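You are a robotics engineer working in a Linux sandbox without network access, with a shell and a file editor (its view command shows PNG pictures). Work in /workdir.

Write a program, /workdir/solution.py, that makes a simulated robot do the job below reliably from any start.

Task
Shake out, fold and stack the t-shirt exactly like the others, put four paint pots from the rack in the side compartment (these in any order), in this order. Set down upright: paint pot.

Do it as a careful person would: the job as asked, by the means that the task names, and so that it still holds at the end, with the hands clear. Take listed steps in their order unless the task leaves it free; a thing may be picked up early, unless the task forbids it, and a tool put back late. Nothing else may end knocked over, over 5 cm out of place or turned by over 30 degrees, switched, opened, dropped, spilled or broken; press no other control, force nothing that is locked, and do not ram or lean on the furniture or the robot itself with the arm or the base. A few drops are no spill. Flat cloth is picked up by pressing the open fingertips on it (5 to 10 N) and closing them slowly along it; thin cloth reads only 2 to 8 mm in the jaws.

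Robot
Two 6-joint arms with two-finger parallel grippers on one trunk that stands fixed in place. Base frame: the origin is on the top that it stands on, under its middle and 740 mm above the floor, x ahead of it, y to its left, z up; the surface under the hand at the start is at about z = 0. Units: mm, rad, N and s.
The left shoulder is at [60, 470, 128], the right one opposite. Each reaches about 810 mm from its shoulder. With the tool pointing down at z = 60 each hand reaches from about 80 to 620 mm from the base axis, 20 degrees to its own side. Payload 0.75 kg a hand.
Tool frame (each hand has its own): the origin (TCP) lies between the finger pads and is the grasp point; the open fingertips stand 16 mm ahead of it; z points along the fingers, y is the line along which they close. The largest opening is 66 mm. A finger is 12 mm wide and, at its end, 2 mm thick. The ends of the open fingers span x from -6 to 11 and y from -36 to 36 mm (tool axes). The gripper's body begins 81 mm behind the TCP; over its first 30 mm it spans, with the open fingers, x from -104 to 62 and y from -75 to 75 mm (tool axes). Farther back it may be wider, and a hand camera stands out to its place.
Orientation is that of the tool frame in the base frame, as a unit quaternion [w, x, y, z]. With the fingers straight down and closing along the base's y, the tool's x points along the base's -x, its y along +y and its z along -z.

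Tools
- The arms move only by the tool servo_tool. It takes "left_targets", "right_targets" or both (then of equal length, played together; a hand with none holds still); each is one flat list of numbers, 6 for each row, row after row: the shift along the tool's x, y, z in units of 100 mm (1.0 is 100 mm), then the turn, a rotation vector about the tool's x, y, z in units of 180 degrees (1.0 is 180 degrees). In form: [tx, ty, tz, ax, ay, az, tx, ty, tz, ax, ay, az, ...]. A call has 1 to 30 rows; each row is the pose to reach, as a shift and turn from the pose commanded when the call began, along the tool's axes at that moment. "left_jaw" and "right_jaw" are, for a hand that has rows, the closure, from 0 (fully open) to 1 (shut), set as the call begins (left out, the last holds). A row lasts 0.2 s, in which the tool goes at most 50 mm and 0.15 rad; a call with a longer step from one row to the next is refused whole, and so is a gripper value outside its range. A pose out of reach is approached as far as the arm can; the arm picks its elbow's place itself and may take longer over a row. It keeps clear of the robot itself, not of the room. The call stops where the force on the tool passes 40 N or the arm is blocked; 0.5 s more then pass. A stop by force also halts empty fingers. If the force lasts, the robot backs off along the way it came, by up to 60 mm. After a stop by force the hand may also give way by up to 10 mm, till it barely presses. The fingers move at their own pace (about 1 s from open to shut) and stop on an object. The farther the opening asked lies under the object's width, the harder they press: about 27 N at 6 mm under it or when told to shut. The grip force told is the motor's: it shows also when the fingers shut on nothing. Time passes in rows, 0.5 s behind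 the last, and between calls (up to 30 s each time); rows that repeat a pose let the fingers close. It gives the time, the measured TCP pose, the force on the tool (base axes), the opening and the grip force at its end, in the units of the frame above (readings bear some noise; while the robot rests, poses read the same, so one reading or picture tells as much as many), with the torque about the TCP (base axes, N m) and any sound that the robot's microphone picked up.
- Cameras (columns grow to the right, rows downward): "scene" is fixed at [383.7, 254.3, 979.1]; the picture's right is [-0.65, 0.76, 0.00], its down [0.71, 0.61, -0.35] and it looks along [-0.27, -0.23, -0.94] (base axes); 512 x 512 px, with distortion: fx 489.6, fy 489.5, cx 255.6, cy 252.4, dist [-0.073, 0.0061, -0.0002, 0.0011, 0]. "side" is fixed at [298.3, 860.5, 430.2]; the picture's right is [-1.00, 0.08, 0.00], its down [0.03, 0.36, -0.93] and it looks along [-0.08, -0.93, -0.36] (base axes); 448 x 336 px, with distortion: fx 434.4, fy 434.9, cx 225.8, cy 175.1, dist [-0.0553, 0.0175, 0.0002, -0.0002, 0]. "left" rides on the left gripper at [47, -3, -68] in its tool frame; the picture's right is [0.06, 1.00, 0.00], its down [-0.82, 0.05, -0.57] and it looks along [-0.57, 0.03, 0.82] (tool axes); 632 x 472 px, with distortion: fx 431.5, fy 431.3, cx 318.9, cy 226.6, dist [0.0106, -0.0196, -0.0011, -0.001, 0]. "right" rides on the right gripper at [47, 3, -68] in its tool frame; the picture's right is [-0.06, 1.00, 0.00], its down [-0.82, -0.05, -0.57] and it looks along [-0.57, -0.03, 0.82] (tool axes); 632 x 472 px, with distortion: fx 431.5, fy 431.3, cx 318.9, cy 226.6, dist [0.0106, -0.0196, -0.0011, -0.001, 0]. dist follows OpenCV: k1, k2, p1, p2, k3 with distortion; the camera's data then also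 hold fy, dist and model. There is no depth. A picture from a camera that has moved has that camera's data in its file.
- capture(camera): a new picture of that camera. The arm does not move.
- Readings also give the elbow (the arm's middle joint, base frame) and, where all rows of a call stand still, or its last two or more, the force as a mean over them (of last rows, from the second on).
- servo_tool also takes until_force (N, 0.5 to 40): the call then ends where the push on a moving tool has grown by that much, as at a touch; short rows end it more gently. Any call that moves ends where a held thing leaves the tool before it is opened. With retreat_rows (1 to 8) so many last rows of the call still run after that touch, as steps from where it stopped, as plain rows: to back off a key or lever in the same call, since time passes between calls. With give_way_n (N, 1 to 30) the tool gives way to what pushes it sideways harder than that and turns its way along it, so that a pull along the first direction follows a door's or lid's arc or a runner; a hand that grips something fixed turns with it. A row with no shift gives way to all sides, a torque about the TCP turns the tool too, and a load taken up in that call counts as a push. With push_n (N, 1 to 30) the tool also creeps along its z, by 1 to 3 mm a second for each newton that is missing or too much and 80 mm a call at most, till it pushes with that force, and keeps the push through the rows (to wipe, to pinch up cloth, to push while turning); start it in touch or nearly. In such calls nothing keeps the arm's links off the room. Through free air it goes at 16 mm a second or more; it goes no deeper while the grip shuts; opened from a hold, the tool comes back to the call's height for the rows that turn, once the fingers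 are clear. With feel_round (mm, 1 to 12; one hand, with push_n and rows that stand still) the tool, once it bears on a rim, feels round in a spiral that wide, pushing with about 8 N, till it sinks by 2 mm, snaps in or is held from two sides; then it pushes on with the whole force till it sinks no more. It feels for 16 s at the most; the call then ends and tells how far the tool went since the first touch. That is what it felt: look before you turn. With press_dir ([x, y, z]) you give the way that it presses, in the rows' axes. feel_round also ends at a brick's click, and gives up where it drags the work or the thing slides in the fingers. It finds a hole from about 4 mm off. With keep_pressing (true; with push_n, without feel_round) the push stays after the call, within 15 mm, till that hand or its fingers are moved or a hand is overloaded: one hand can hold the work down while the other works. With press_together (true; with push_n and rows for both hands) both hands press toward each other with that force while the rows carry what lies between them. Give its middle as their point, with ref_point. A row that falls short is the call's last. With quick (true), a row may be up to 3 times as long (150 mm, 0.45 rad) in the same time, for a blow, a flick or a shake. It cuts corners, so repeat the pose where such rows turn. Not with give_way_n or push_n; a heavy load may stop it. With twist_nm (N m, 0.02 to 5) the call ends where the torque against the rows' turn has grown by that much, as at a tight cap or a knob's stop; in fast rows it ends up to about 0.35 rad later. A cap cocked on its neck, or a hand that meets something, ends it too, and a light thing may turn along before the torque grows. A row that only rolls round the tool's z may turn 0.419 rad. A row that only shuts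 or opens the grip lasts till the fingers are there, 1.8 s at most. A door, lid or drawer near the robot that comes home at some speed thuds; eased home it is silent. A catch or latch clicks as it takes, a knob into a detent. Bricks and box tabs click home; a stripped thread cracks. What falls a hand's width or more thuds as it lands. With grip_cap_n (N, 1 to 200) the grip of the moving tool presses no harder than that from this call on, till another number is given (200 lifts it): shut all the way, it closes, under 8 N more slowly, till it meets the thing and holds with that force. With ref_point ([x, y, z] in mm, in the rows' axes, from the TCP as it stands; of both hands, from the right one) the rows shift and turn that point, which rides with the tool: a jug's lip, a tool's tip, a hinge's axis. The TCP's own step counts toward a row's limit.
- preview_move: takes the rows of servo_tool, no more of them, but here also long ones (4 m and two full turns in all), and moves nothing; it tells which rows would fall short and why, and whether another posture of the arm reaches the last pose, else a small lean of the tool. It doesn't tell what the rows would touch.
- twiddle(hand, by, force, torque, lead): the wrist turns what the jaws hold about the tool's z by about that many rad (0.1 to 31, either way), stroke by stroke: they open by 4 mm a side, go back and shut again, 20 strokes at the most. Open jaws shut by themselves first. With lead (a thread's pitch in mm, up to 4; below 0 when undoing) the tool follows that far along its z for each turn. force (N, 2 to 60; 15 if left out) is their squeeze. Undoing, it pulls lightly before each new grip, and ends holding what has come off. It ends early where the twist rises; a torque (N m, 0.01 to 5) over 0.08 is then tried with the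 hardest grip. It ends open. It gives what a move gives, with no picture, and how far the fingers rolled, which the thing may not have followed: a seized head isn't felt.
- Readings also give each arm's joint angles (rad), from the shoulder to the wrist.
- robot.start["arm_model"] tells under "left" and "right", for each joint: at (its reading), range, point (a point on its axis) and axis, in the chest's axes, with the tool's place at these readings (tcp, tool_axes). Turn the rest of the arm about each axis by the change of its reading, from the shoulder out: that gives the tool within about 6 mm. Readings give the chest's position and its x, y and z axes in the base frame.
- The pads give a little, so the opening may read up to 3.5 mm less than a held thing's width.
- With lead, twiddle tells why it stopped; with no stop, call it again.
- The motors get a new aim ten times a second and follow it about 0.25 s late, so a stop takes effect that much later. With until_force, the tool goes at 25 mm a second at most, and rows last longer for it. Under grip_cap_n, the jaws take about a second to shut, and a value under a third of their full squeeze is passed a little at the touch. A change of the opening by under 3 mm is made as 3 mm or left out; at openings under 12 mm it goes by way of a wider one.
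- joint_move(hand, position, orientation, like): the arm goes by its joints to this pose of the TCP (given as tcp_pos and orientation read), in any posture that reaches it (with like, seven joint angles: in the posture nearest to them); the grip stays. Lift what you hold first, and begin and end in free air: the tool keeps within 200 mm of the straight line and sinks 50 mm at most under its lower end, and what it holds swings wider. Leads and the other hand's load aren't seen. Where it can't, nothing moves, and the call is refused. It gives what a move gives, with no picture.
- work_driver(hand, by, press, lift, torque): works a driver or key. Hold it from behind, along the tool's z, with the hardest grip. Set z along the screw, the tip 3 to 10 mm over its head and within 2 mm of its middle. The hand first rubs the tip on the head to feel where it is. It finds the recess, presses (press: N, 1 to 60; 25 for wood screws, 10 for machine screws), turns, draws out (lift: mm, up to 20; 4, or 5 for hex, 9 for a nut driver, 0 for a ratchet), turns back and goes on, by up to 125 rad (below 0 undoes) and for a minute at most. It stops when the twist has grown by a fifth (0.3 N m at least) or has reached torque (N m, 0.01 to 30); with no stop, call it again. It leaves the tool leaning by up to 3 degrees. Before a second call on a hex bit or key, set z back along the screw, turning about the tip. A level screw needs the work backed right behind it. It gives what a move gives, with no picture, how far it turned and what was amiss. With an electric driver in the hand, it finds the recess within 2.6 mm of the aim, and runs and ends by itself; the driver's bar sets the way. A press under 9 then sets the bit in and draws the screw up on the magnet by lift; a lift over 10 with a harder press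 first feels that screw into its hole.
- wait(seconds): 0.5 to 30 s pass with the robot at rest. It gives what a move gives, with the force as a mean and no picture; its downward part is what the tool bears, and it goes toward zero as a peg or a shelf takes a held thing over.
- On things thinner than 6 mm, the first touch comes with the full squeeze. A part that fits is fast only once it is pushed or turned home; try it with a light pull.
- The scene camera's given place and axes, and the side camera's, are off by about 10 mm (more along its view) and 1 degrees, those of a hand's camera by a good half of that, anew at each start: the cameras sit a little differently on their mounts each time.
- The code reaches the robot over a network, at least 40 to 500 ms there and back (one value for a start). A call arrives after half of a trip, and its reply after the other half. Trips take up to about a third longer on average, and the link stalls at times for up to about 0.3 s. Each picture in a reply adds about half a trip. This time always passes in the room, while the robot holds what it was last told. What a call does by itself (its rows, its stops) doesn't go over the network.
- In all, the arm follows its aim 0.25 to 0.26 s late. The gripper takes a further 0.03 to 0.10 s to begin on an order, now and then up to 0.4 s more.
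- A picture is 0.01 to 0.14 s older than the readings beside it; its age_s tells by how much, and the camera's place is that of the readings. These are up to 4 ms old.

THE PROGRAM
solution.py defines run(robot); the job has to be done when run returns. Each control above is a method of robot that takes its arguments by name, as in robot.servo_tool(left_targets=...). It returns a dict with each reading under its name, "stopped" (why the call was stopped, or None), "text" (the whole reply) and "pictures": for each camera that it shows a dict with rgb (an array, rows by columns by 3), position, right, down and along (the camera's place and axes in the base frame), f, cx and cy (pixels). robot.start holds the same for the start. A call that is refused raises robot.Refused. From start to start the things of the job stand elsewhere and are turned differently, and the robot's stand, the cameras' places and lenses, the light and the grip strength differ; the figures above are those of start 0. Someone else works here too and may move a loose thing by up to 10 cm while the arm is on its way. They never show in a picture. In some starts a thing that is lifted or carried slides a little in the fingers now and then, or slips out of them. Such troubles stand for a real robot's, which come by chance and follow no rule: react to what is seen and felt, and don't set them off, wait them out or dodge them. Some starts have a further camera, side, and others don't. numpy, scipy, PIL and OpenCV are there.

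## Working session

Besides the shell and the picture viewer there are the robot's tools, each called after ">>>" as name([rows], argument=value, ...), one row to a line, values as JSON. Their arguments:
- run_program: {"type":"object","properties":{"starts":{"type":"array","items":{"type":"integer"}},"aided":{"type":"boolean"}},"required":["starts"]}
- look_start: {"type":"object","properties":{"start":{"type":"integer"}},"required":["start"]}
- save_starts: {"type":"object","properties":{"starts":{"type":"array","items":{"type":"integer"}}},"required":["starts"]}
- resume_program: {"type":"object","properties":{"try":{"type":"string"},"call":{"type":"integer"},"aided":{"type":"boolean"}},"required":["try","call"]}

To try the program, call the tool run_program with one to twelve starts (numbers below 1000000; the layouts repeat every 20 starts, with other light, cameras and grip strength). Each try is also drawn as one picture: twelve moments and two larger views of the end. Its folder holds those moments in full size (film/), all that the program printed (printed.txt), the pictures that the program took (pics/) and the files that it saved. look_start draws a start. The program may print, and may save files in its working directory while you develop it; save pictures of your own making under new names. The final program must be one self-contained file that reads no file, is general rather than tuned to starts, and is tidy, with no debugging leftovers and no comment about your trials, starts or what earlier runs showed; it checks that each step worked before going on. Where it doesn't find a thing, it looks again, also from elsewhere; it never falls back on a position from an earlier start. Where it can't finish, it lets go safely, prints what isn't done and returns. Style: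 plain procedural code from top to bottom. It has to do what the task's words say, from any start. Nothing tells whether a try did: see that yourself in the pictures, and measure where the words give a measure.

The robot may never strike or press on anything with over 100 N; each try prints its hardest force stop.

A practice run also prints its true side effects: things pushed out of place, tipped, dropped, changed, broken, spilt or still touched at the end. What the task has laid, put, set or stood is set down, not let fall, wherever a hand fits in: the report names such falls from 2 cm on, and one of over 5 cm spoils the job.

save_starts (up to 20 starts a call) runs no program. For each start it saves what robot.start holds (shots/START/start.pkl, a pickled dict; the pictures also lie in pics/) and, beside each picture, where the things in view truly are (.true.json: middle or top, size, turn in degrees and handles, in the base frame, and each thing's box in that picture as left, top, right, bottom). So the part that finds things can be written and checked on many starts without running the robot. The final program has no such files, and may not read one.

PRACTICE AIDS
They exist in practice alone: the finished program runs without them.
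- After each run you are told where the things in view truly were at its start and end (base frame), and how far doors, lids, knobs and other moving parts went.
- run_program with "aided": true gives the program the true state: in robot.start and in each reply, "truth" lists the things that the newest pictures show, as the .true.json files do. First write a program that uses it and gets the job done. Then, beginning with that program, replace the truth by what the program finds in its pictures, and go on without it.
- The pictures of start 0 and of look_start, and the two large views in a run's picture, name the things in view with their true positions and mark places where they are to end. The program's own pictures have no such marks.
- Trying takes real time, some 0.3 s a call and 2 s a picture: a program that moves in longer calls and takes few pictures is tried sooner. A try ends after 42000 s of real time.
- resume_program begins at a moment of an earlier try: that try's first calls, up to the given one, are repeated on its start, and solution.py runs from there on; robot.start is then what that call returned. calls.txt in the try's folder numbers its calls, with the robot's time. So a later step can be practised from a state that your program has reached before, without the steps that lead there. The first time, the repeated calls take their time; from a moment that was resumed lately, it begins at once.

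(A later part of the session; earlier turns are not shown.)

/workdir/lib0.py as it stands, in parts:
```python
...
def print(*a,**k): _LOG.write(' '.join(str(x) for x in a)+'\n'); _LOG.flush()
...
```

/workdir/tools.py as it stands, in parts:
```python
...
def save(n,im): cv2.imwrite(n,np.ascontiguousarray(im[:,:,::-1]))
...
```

>>> run_program(starts=[100,101,102,103,104,105,106,107,108,109,110,111], aided=false)

```text
start 100: the program ran to its end; ended at 1256 s after 717 calls; force stops 0; side effects: none; picture: runs/040_start100/film.png
truly, at the start (base frame, mm): teal t-shirt middle [325.0, 336.0, 30.0], its own corners (two of the hem, then the upper outer ends) [[371.0, 270.0, 2.0], [352.0, 351.0, 5.0], [390.0, 394.0, 1.0], [310.0, 232.0, 1.0]], the middle of its top edge [266.0, 418.0, 9.0], 18% lying open; paint pot middle [151.0, -168.0, 30.0], turned 85.0 degrees; side compartment top [376.0, -11.0, 4.0], turned 88.0 degrees; paint pot middle [166.0, 12.0, 30.0], turned 85.0 degrees; paint pot middle [161.0, -48.0, 30.0], turned 85.0 degrees; paint pot middle [156.0, -108.0, 30.0], turned 85.0 degrees; folded t-shirt middle [374.0, -183.0, 35.0], turned 89.0 degrees; gift box middle [372.0, -136.0, 15.0], turned 88.0 degrees; rack middle [158.0, -78.0, 5.0], turned 85.0 degrees; folded t-shirt middle [368.0, -183.0, 14.0], turned 87.0 degrees
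truly, at the end (base frame, mm): teal t-shirt middle [379.0, -192.0, 59.0], its own corners (two of the hem, then the upper outer ends) [[252.0, -191.0, 47.0], [264.0, -100.0, 46.0], [407.0, -209.0, 52.0], [346.0, -161.0, 48.0]], the middle of its top edge [275.0, -203.0, 64.0], 27% lying open; paint pot middle [416.0, -16.0, 28.0], turned -6.0 degrees; side compartment top [367.0, -18.0, 4.0], turned 89.0 degrees; paint pot middle [363.0, -14.0, 28.0], turned -5.0 degrees; paint pot middle [317.0, -16.0, 28.0], turned -5.0 degrees; paint pot middle [268.0, -14.0, 28.0], turned -4.0 degrees; folded t-shirt middle [369.0, -190.0, 35.0], turned 90.0 degrees; folded t-shirt middle [363.0, -191.0, 14.0], turned 89.0 degrees; gift box middle [366.0, -143.0, 15.0], turned 89.0 degrees
Trying again: the fingers did not catch the cloth
Trying again: the fingers did not catch the cloth
Trying again: the t-shirt does not lie neatly on the pile
The t-shirt is stacked and the four pots are in the side compartment.

start 101: the program ran to its end; ended at 520 s after 268 calls; force stops 0; side effects: none; picture: runs/040_start101/film.png
truly, at the start (base frame, mm): teal t-shirt middle [315.0, 335.0, 30.0], its own corners (two of the hem, then the upper outer ends) [[244.0, 298.0, 2.0], [327.0, 307.0, 5.0], [364.0, 264.0, 1.0], [215.0, 364.0, 1.0]], the middle of its top edge [404.0, 383.0, 9.0], 17% lying open; paint pot middle [140.0, -189.0, 30.0], turned 91.0 degrees; side compartment top [371.0, -31.0, 4.0], turned 90.0 degrees; paint pot middle [136.0, -9.0, 30.0], turned 91.0 degrees; paint pot middle [139.0, -129.0, 30.0], turned 91.0 degrees; paint pot middle [137.0, -69.0, 30.0], turned 91.0 degrees; folded t-shirt middle [374.0, -203.0, 35.0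], turned 90.0 degrees; gift box middle [370.0, -156.0, 15.0], turned 90.0 degrees; folded t-shirt middle [368.0, -204.0, 14.0], turned 89.0 degrees; rack middle [138.0, -99.0, 5.0], turned 91.0 degrees
truly, at the end (base frame, mm): teal t-shirt middle [379.0, -206.0, 57.0], its own corners (two of the hem, then the upper outer ends) [[263.0, -229.0, 51.0], [273.0, -156.0, 47.0], [410.0, -216.0, 51.0], [360.0, -179.0, 47.0]], the middle of its top edge [260.0, -200.0, 53.0], 28% lying open; paint pot middle [415.0, -30.0, 28.0], turned 0.0 degrees; side compartment top [371.0, -30.0, 4.0], turned 90.0 degrees; paint pot middle [363.0, -31.0, 28.0], turned 1.0 degrees; paint pot middle [316.0, -32.0, 28.0], turned 1.0 degrees; paint pot middle [264.0, -32.0, 28.0], turned 2.0 degrees; folded t-shirt middle [374.0, -202.0, 35.0], turned 90.0 degrees; folded t-shirt middle [368.0, -204.0, 14.0], turned 89.0 degrees; gift box middle [370.0, -156.0, 15.0], turned 90.0 degrees; rack middle [135.0, -108.0, 5.0], turned 91.0 degrees
The t-shirt is stacked and the four pots are in the side compartment.

start 102: the program ran to its end; ended at 829 s after 465 calls; force stops 0; side effects: none; picture: runs/040_start102/film.png
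truly, at the start (base frame, mm): teal t-shirt middle [324.0, 345.0, 30.0], its own corners (two of the hem, then the upper outer ends) [[391.0, 390.0, 2.0], [310.0, 372.0, 5.0], [268.0, 411.0, 1.0], [427.0, 328.0, 1.0]], the middle of its top edge [241.0, 288.0, 9.0], 17% lying open; paint pot middle [150.0, -110.0, 30.0], turned 89.0 degrees; side compartment top [358.0, -20.0, 4.0], turned 89.0 degrees; paint pot middle [151.0, -50.0, 30.0], turned 89.0 degrees; paint pot middle [148.0, -170.0, 30.0], turned 89.0 degrees; paint pot middle [153.0, 10.0, 30.0], turned 89.0 degrees; gift box middle [356.0, -145.0, 15.0], turned 89.0 degrees; rack middle [150.0, -80.0, 5.0], turned 89.0 degrees; folded t-shirt middle [359.0, -192.0, 35.0], turned 90.0 degrees; folded t-shirt middle [353.0, -193.0, 14.0], turned 88.0 degrees
truly, at the end (base frame, mm): teal t-shirt middle [364.0, -198.0, 58.0], its own corners (two of the hem, then the upper outer ends) [[250.0, -192.0, 47.0], [263.0, -102.0, 47.0], [372.0, -229.0, 62.0], [334.0, -182.0, 49.0]], the middle of its top edge [251.0, -202.0, 60.0], 27% lying open; paint pot middle [406.0, -22.0, 28.0], turned -2.0 degrees; side compartment top [359.0, -20.0, 4.0], turned 89.0 degrees; paint pot middle [352.0, -20.0, 28.0], turned -2.0 degrees; paint pot middle [301.0, -19.0, 28.0], turned -1.0 degrees; paint pot middle [252.0, -18.0, 28.0], turned 5.0 degrees; folded t-shirt middle [359.0, -191.0, 35.0], turned 90.0 degrees; folded t-shirt middle [353.0, -193.0, 14.0], turned 88.0 degrees; gift box middle [356.0, -145.0, 15.0], turned 89.0 degrees
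Trying again: the t-shirt does not lie neatly on the pile
The t-shirt is stacked and the four pots are in the side compartment.

start 103: the program ran to its end; ended at 803 s after 462 calls; force stops 0; side effects: none; picture: runs/040_start103/film.png
truly, at the start (base frame, mm): teal t-shirt middle [314.0, 343.0, 30.0], its own corners (two of the hem, then the upper outer ends) [[260.0, 403.0, 2.0], [290.0, 325.0, 5.0], [258.0, 278.0, 1.0], [316.0, 448.0, 1.0]], the middle of its top edge [383.0, 269.0, 9.0], 18% lying open; paint pot middle [150.0, -123.0, 30.0], turned 88.0 degrees; side compartment top [370.0, -28.0, 4.0], turned 91.0 degrees; paint pot middle [152.0, -63.0, 30.0], turned 88.0 degrees; paint pot middle [147.0, -182.0, 30.0], turned 88.0 degrees; paint pot middle [155.0, -3.0, 30.0], turned 88.0 degrees; folded t-shirt middle [378.0, -200.0, 35.0], turned 92.0 degrees; gift box middle [373.0, -153.0, 15.0], turned 91.0 degrees; rack middle [151.0, -93.0, 5.0], turned 88.0 degrees; folded t-shirt middle [370.0, -203.0, 14.0], turned 90.0 degrees
truly, at the end (base frame, mm): teal t-shirt middle [396.0, -202.0, 56.0], its own corners (two of the hem, then the upper outer ends) [[290.0, -222.0, 47.0], [281.0, -163.0, 47.0], [403.0, -243.0, 54.0], [392.0, -189.0, 46.0]], the middle of its top edge [272.0, -197.0, 54.0], 29% lying open; paint pot middle [421.0, -24.0, 28.0], turned -4.0 degrees; side compartment top [370.0, -28.0, 4.0], turned 91.0 degrees; paint pot middle [368.0, -28.0, 28.0], turned -2.0 degrees; paint pot middle [320.0, -29.0, 28.0], turned -3.0 degrees; paint pot middle [270.0, -29.0, 28.0], turned -3.0 degrees; folded t-shirt middle [378.0, -200.0, 35.0], turned 92.0 degrees; folded t-shirt middle [370.0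, -203.0, 14.0], turned 91.0 degrees; gift box middle [373.0, -153.0, 15.0], turned 91.0 degrees; rack middle [147.0, -103.0, 5.0], turned 88.0 degrees
Trying again: the t-shirt does not lie neatly on the pile
The t-shirt is stacked and the four pots are in the side compartment.

start 104: the program ran to its end; ended at 1172 s after 568 calls; force stops 0; side effects: none; picture: runs/040_start104/film.png
truly, at the start (base frame, mm): teal t-shirt middle [325.0, 336.0, 30.0], its own corners (two of the hem, then the upper outer ends) [[365.0, 266.0, 2.0], [353.0, 348.0, 5.0], [394.0, 387.0, 1.0], [301.0, 234.0, 1.0]], the middle of its top edge [273.0, 422.0, 9.0], 17% lying open; paint pot middle [136.0, -56.0, 30.0], turned 92.0 degrees; side compartment top [358.0, -6.0, 4.0], turned 96.0 degrees; paint pot middle [138.0, -116.0, 30.0], turned 92.0 degrees; paint pot middle [134.0, 4.0, 30.0], turned 92.0 degrees; paint pot middle [140.0, -176.0, 30.0], turned 92.0 degrees; folded t-shirt middle [379.0, -177.0, 35.0], turned 96.0 degrees; gift box middle [370.0, -130.0, 15.0], turned 96.0 degrees; folded t-shirt middle [369.0, -184.0, 14.0], turned 95.0 degrees; rack middle [137.0, -86.0, 5.0], turned 92.0 degrees
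truly, at the end (base frame, mm): teal t-shirt middle [372.0, -212.0, 55.0], its own corners (two of the hem, then the upper outer ends) [[271.0, -211.0, 47.0], [256.0, -145.0, 47.0], [375.0, -247.0, 54.0], [365.0, -183.0, 47.0]], the middle of its top edge [251.0, -203.0, 53.0], 29% lying open; paint pot middle [406.0, -27.0, 28.0], turned 3.0 degrees; side compartment top [358.0, -29.0, 4.0], turned 91.0 degrees; paint pot middle [357.0, -28.0, 28.0], turned 3.0 degrees; paint pot middle [308.0, -28.0, 28.0], turned 3.0 degrees; paint pot middle [259.0, -28.0, 28.0], turned 2.0 degrees; folded t-shirt middle [366.0, -200.0, 35.0], turned 92.0 degrees; folded t-shirt middle [358.0, -204.0, 14.0], turned 91.0 degrees; gift box middle [361.0, -154.0, 15.0], turned 91.0 degrees
Trying again: the t-shirt does not lie neatly on the pile
The t-shirt is stacked and the four pots are in the side compartment.

start 105: the program ran to its end; ended at 812 s after 479 calls; force stops 0; side effects: none; picture: runs/040_start105/film.png
truly, at the start (base frame, mm): teal t-shirt middle [324.0, 345.0, 30.0], its own corners (two of the hem, then the upper outer ends) [[391.0, 389.0, 2.0], [310.0, 372.0, 5.0], [269.0, 411.0, 1.0], [427.0, 327.0, 1.0]], the middle of its top edge [240.0, 288.0, 9.0], 17% lying open; paint pot middle [154.0, -123.0, 30.0], turned 96.0 degrees; side compartment top [365.0, 5.0, 4.0], turned 90.0 degrees; paint pot middle [159.0, -182.0, 30.0], turned 96.0 degrees; paint pot middle [148.0, -63.0, 30.0], turned 96.0 degrees; paint pot middle [142.0, -3.0, 30.0], turned 96.0 degrees; folded t-shirt middle [369.0, -167.0, 35.0], turned 91.0 degrees; gift box middle [365.0, -120.0, 15.0], turned 90.0 degrees; folded t-shirt middle [363.0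, -169.0, 14.0], turned 89.0 degrees; rack middle [151.0, -93.0, 5.0], turned 96.0 degrees
truly, at the end (base frame, mm): teal t-shirt middle [367.0, -179.0, 57.0], its own corners (two of the hem, then the upper outer ends) [[257.0, -179.0, 50.0], [241.0, -115.0, 48.0], [355.0, -194.0, 60.0], [372.0, -143.0, 46.0]], the middle of its top edge [258.0, -196.0, 65.0], 28% lying open; paint pot middle [395.0, 6.0, 28.0], turned 9.0 degrees; side compartment top [347.0, 4.0, 4.0], turned 93.0 degrees; paint pot middle [347.0, 5.0, 28.0], turned 9.0 degrees; paint pot middle [296.0, 3.0, 28.0], turned 10.0 degrees; paint pot middle [247.0, 2.0, 28.0], turned 10.0 degrees; folded t-shirt middle [359.0, -167.0, 35.0], turned 93.0 degrees; folded t-shirt middle [349.0, -172.0, 14.0], turned 92.0 degrees; gift box middle [353.0, -121.0, 15.0], turned 93.0 degrees; rack middle [144.0, -100.0, 5.0], turned 95.0 degrees
The t-shirt is stacked and the four pots are in the side compartment.

start 106: the program ran to its end; ended at 882 s after 527 calls; force stops 0; side effects: none; picture: runs/040_start106/film.png
truly, at the start (base frame, mm): teal t-shirt middle [318.0, 334.0, 30.0], its own corners (two of the hem, then the upper outer ends) [[272.0, 268.0, 2.0], [341.0, 314.0, 5.0], [394.0, 293.0, 1.0], [216.0, 312.0, 1.0]], the middle of its top edge [374.0, 418.0, 9.0], 17% lying open; paint pot middle [138.0, -172.0, 30.0], turned 87.0 degrees; side compartment top [362.0, -26.0, 4.0], turned 89.0 degrees; paint pot middle [148.0, 8.0, 30.0], turned 87.0 degrees; paint pot middle [145.0, -52.0, 30.0], turned 87.0 degrees; paint pot middle [141.0, -112.0, 30.0], turned 87.0 degrees; folded t-shirt middle [362.0, -199.0, 35.0], turned 89.0 degrees; gift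 box middle [360.0, -152.0, 15.0], turned 89.0 degrees; rack middle [143.0, -82.0, 5.0], turned 87.0 degrees; folded t-shirt middle [357.0, -199.0, 14.0], turned 88.0 degrees
truly, at the end (base frame, mm): teal t-shirt middle [375.0, -191.0, 59.0], its own corners (two of the hem, then the upper outer ends) [[282.0, -191.0, 47.0], [269.0, -140.0, 47.0], [375.0, -196.0, 69.0], [355.0, -164.0, 47.0]], the middle of its top edge [253.0, -194.0, 49.0], 26% lying open; paint pot middle [406.0, -27.0, 28.0], turned -5.0 degrees; side compartment top [362.0, -26.0, 4.0], turned 89.0 degrees; paint pot middle [358.0, -26.0, 28.0], turned -5.0 degrees; paint pot middle [305.0, -25.0, 28.0], turned -6.0 degrees; paint pot middle [257.0, -24.0, 28.0], turned -6.0 degrees; folded t-shirt middle [363.0, -198.0, 35.0], turned 89.0 degrees; folded t-shirt middle [357.0, -199.0, 14.0], turned 88.0 degrees; gift box middle [360.0, -151.0, 15.0], turned 89.0 degrees
The t-shirt is stacked and the four pots are in the side compartment.

start 107: the program ran to its end; ended at 1043 s after 596 calls; force stops 0; side effects: none; picture: runs/040_start107/film.png
truly, at the start (base frame, mm): teal t-shirt middle [317.0, 334.0, 30.0], its own corners (two of the hem, then the upper outer ends) [[256.0, 281.0, 2.0], [334.0, 309.0, 5.0], [381.0, 277.0, 1.0], [212.0, 337.0, 1.0]], the middle of its top edge [391.0, 402.0, 9.0], 17% lying open; paint pot middle [150.0, -54.0, 30.0], turned 91.0 degrees; side compartment top [365.0, -19.0, 4.0], turned 87.0 degrees; paint pot middle [152.0, -174.0, 30.0], turned 91.0 degrees; paint pot middle [149.0, 6.0, 30.0], turned 91.0 degrees; paint pot middle [151.0, -114.0, 30.0], turned 91.0 degrees; folded t-shirt middle [360.0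, -191.0, 35.0], turned 88.0 degrees; gift box middle [359.0, -144.0, 15.0], turned 87.0 degrees; folded t-shirt middle [354.0, -191.0, 14.0], turned 87.0 degrees; rack middle [150.0, -84.0, 5.0], turned 91.0 degrees
truly, at the end (base frame, mm): teal t-shirt middle [381.0, -195.0, 58.0], its own corners (two of the hem, then the upper outer ends) [[320.0, -186.0, 47.0], [290.0, -182.0, 47.0], [378.0, -200.0, 59.0], [392.0, -168.0, 46.0]], the middle of its top edge [252.0, -183.0, 49.0], 28% lying open; paint pot middle [406.0, -19.0, 28.0], turned -2.0 degrees; side compartment top [365.0, -19.0, 4.0], turned 87.0 degrees; paint pot middle [358.0, -18.0, 28.0], turned -2.0 degrees; paint pot middle [309.0, -17.0, 28.0], turned -2.0 degrees; paint pot middle [256.0, -15.0, 28.0], turned -2.0 degrees; folded t-shirt middle [361.0, -191.0, 35.0], turned 88.0 degrees; folded t-shirt middle [355.0, -190.0, 14.0], turned 87.0 degrees; gift box middle [359.0, -144.0, 15.0], turned 87.0 degrees
Trying again: the t-shirt does not lie neatly on the pile
The t-shirt is stacked and the four pots are in the side compartment.

start 108: the program ran to its end; ended at 429 s after 255 calls; force stops 0; side effects: none; picture: runs/040_start108/film.png
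truly, at the start (base frame, mm): teal t-shirt middle [314.0, 337.0, 30.0], its own corners (two of the hem, then the upper outer ends) [[234.0, 328.0, 2.0], [314.0, 307.0, 5.0], [334.0, 253.0, 1.0], [230.0, 400.0, 1.0]], the middle of its top edge [414.0, 350.0, 9.0], 17% lying open; paint pot middle [137.0, -183.0, 30.0], turned 83.0 degrees; side compartment top [370.0, -28.0, 4.0], turned 89.0 degrees; paint pot middle [144.0, -124.0, 30.0], turned 83.0 degrees; paint pot middle [151.0, -64.0, 30.0], turned 83.0 degrees; paint pot middle [158.0, -4.0, 30.0], turned 83.0 degrees; folded t-shirt middle [370.0, -200.0, 35.0], turned 89.0 degrees; gift box middle [367.0, -154.0, 15.0], turned 89.0 degrees; folded t-shirt middle [364.0, -201.0, 14.0], turned 88.0 degrees; rack middle [147.0, -94.0, 5.0], turned 83.0 degrees
truly, at the end (base frame, mm): teal t-shirt middle [368.0, -206.0, 57.0], its own corners (two of the hem, then the upper outer ends) [[260.0, -189.0, 47.0], [249.0, -131.0, 36.0], [346.0, -244.0, 56.0], [374.0, -189.0, 46.0]], the middle of its top edge [248.0, -209.0, 57.0], 27% lying open; paint pot middle [412.0, -28.0, 28.0], turned -9.0 degrees; side compartment top [370.0, -28.0, 4.0], turned 89.0 degrees; paint pot middle [362.0, -27.0, 28.0], turned -8.0 degrees; paint pot middle [312.0, -27.0, 28.0], turned -8.0 degrees; paint pot middle [262.0, -26.0, 28.0], turned -9.0 degrees; folded t-shirt middle [370.0, -200.0, 35.0], turned 89.0 degrees; folded t-shirt middle [364.0, -201.0, 14.0], turned 88.0 degrees; gift box middle [367.0, -153.0, 15.0], turned 89.0 degrees; rack middle [146.0, -104.0, 5.0], turned 83.0 degrees
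The t-shirt is stacked and the four pots are in the side compartment.

start 109: the program ran to its end; ended at 1254 s after 750 calls; force stops 0; side effects: gift box was pushed out of place; picture: runs/040_start109/film.png
truly, at the start (base frame, mm): teal t-shirt middle [321.0, 333.0, 30.0], its own corners (two of the hem, then the upper outer ends) [[308.0, 254.0, 2.0], [351.0, 325.0, 5.0], [407.0, 330.0, 1.0], [238.0, 270.0, 1.0]], the middle of its top edge [336.0, 433.0, 9.0], 17% lying open; paint pot middle [154.0, -110.0, 30.0], turned 91.0 degrees; side compartment top [355.0, 2.0, 4.0], turned 91.0 degrees; paint pot middle [155.0, -170.0, 30.0], turned 91.0 degrees; paint pot middle [153.0, 10.0, 30.0], turned 91.0 degrees; paint pot middle [153.0, -50.0, 30.0], turned 91.0 degrees; folded t-shirt middle [363.0, -169.0, 35.0], turned 92.0 degrees; gift box middle [358.0, -123.0, 15.0], turned 91.0 degrees; folded t-shirt middle [356.0, -173.0, 14.0], turned 91.0 degrees; rack middle [154.0, -80.0, 5.0], turned 91.0 degrees
truly, at the end (base frame, mm): teal t-shirt middle [299.0, -175.0, 56.0], its own corners (two of the hem, then the upper outer ends) [[196.0, -192.0, 47.0], [177.0, -128.0, 45.0], [289.0, -201.0, 51.0], [306.0, -160.0, 54.0]], the middle of its top edge [181.0, -172.0, 52.0], 30% lying open; paint pot middle [337.0, 0.0, 28.0], turned 5.0 degrees; side compartment top [298.0, 3.0, 4.0], turned 90.0 degrees; paint pot middle [287.0, 0.0, 28.0], turned 8.0 degrees; paint pot middle [237.0, 2.0, 28.0], turned 13.0 degrees; paint pot middle [120.0, -175.0, 30.0], turned 95.0 degrees; folded t-shirt middle [302.0, -169.0, 35.0], turned 91.0 degrees; folded t-shirt middle [296.0, -171.0, 14.0], turned 89.0 degrees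; gift box middle [298.0, -123.0, 15.0], turned 90.0 degrees
Trying again: the t-shirt does not lie neatly on the pile
Trying again: the yellow pot was not gripped
Trying again: the yellow pot was not gripped
Trying again: the yellow pot was not gripped
Trying again: the red pot was not gripped
Trying again: the red pot was not gripped
Trying again: the red pot was not gripped
Trying again: the red pot was not gripped
Not done: the red pot is not in the side compartment

start 110: the program ran to its end; ended at 1327 s after 660 calls; force stops 0; side effects: none; picture: runs/040_start110/film.png
truly, at the start (base frame, mm): teal t-shirt middle [326.0, 336.0, 30.0], its own corners (two of the hem, then the upper outer ends) [[373.0, 271.0, 2.0], [352.0, 351.0, 5.0], [389.0, 395.0, 1.0], [312.0, 232.0, 1.0]], the middle of its top edge [265.0, 417.0, 9.0], 18% lying open; paint pot middle [154.0, -9.0, 30.0], turned 93.0 degrees; side compartment top [378.0, -8.0, 4.0], turned 90.0 degrees; paint pot middle [157.0, -69.0, 30.0], turned 93.0 degrees; paint pot middle [163.0, -189.0, 30.0], turned 93.0 degrees; paint pot middle [160.0, -129.0, 30.0], turned 93.0 degrees; folded t-shirt middle [383.0, -180.0, 35.0], turned 91.0 degrees; gift box middle [379.0, -133.0, 15.0], turned 90.0 degrees; folded t-shirt middle [376.0, -183.0, 14.0], turned 90.0 degrees; rack middle [158.0, -99.0, 5.0], turned 93.0 degrees
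truly, at the end (base frame, mm): teal t-shirt middle [390.0, -185.0, 57.0], its own corners (two of the hem, then the upper outer ends) [[286.0, -178.0, 49.0], [277.0, -92.0, 46.0], [405.0, -231.0, 59.0], [356.0, -156.0, 46.0]], the middle of its top edge [277.0, -154.0, 60.0], 27% lying open; paint pot middle [428.0, -5.0, 28.0], turned 6.0 degrees; side compartment top [378.0, -8.0, 4.0], turned 90.0 degrees; paint pot middle [376.0, -9.0, 28.0], turned 3.0 degrees; paint pot middle [325.0, -9.0, 28.0], turned 4.0 degrees; paint pot middle [277.0, -10.0, 28.0], turned 4.0 degrees; folded t-shirt middle [384.0, -179.0, 35.0], turned 91.0 degrees; folded t-shirt middle [377.0, -182.0, 14.0], turned 90.0 degrees; gift box middle [379.0, -133.0, 15.0], turned 90.0 degrees; rack middle [155.0, -105.0, 5.0], turned 93.0 degrees
Trying again: the t-shirt does not lie neatly on the pile
Trying again: the t-shirt does not lie neatly on the pile
Trying again: the t-shirt does not lie neatly on the pile
The t-shirt is stacked and the four pots are in the side compartment.

start 111: the program ran to its end; ended at 507 s after 289 calls; force stops 0; side effects: none; picture: runs/040_start111/film.png
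truly, at the start (base frame, mm): teal t-shirt middle [325.0, 344.0, 30.0], its own corners (two of the hem, then the upper outer ends) [[399.0, 375.0, 2.0], [316.0, 373.0, 5.0], [282.0, 419.0, 1.0], [423.0, 308.0, 1.0]], the middle of its top edge [233.0, 304.0, 9.0], 17% lying open; paint pot middle [155.0, -170.0, 30.0], turned 90.0 degrees; side compartment top [380.0, -23.0, 4.0], turned 89.0 degrees; paint pot middle [155.0, 10.0, 30.0], turned 90.0 degrees; paint pot middle [155.0, -50.0, 30.0], turned 90.0 degrees; paint pot middle [155.0, -110.0, 30.0], turned 90.0 degrees; gift box middle [378.0, -148.0, 15.0], turned 89.0 degrees; folded t-shirt middle [381.0, -195.0, 35.0], turned 90.0 degrees; folded t-shirt middle [375.0, -196.0, 14.0], turned 88.0 degrees; rack middle [155.0, -80.0, 5.0], turned 90.0 degrees
truly, at the end (base frame, mm): teal t-shirt middle [391.0, -205.0, 57.0], its own corners (two of the hem, then the upper outer ends) [[287.0, -226.0, 47.0], [284.0, -178.0, 52.0], [348.0, -233.0, 54.0], [403.0, -199.0, 48.0]], the middle of its top edge [272.0, -222.0, 55.0], 28% lying open; paint pot middle [426.0, -20.0, 28.0], turned -3.0 degrees; side compartment top [380.0, -22.0, 4.0], turned 89.0 degrees; paint pot middle [375.0, -22.0, 28.0], turned 1.0 degrees; paint pot middle [323.0, -21.0, 28.0], turned -4.0 degrees; paint pot middle [275.0, -21.0, 28.0], turned -3.0 degrees; folded t-shirt middle [381.0, -194.0, 35.0], turned 90.0 degrees; folded t-shirt middle [375.0, -195.0, 14.0], turned 88.0 degrees; gift box middle [378.0, -148.0, 15.0], turned 89.0 degrees
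The t-shirt is stacked and the four pots are in the side compartment.
```

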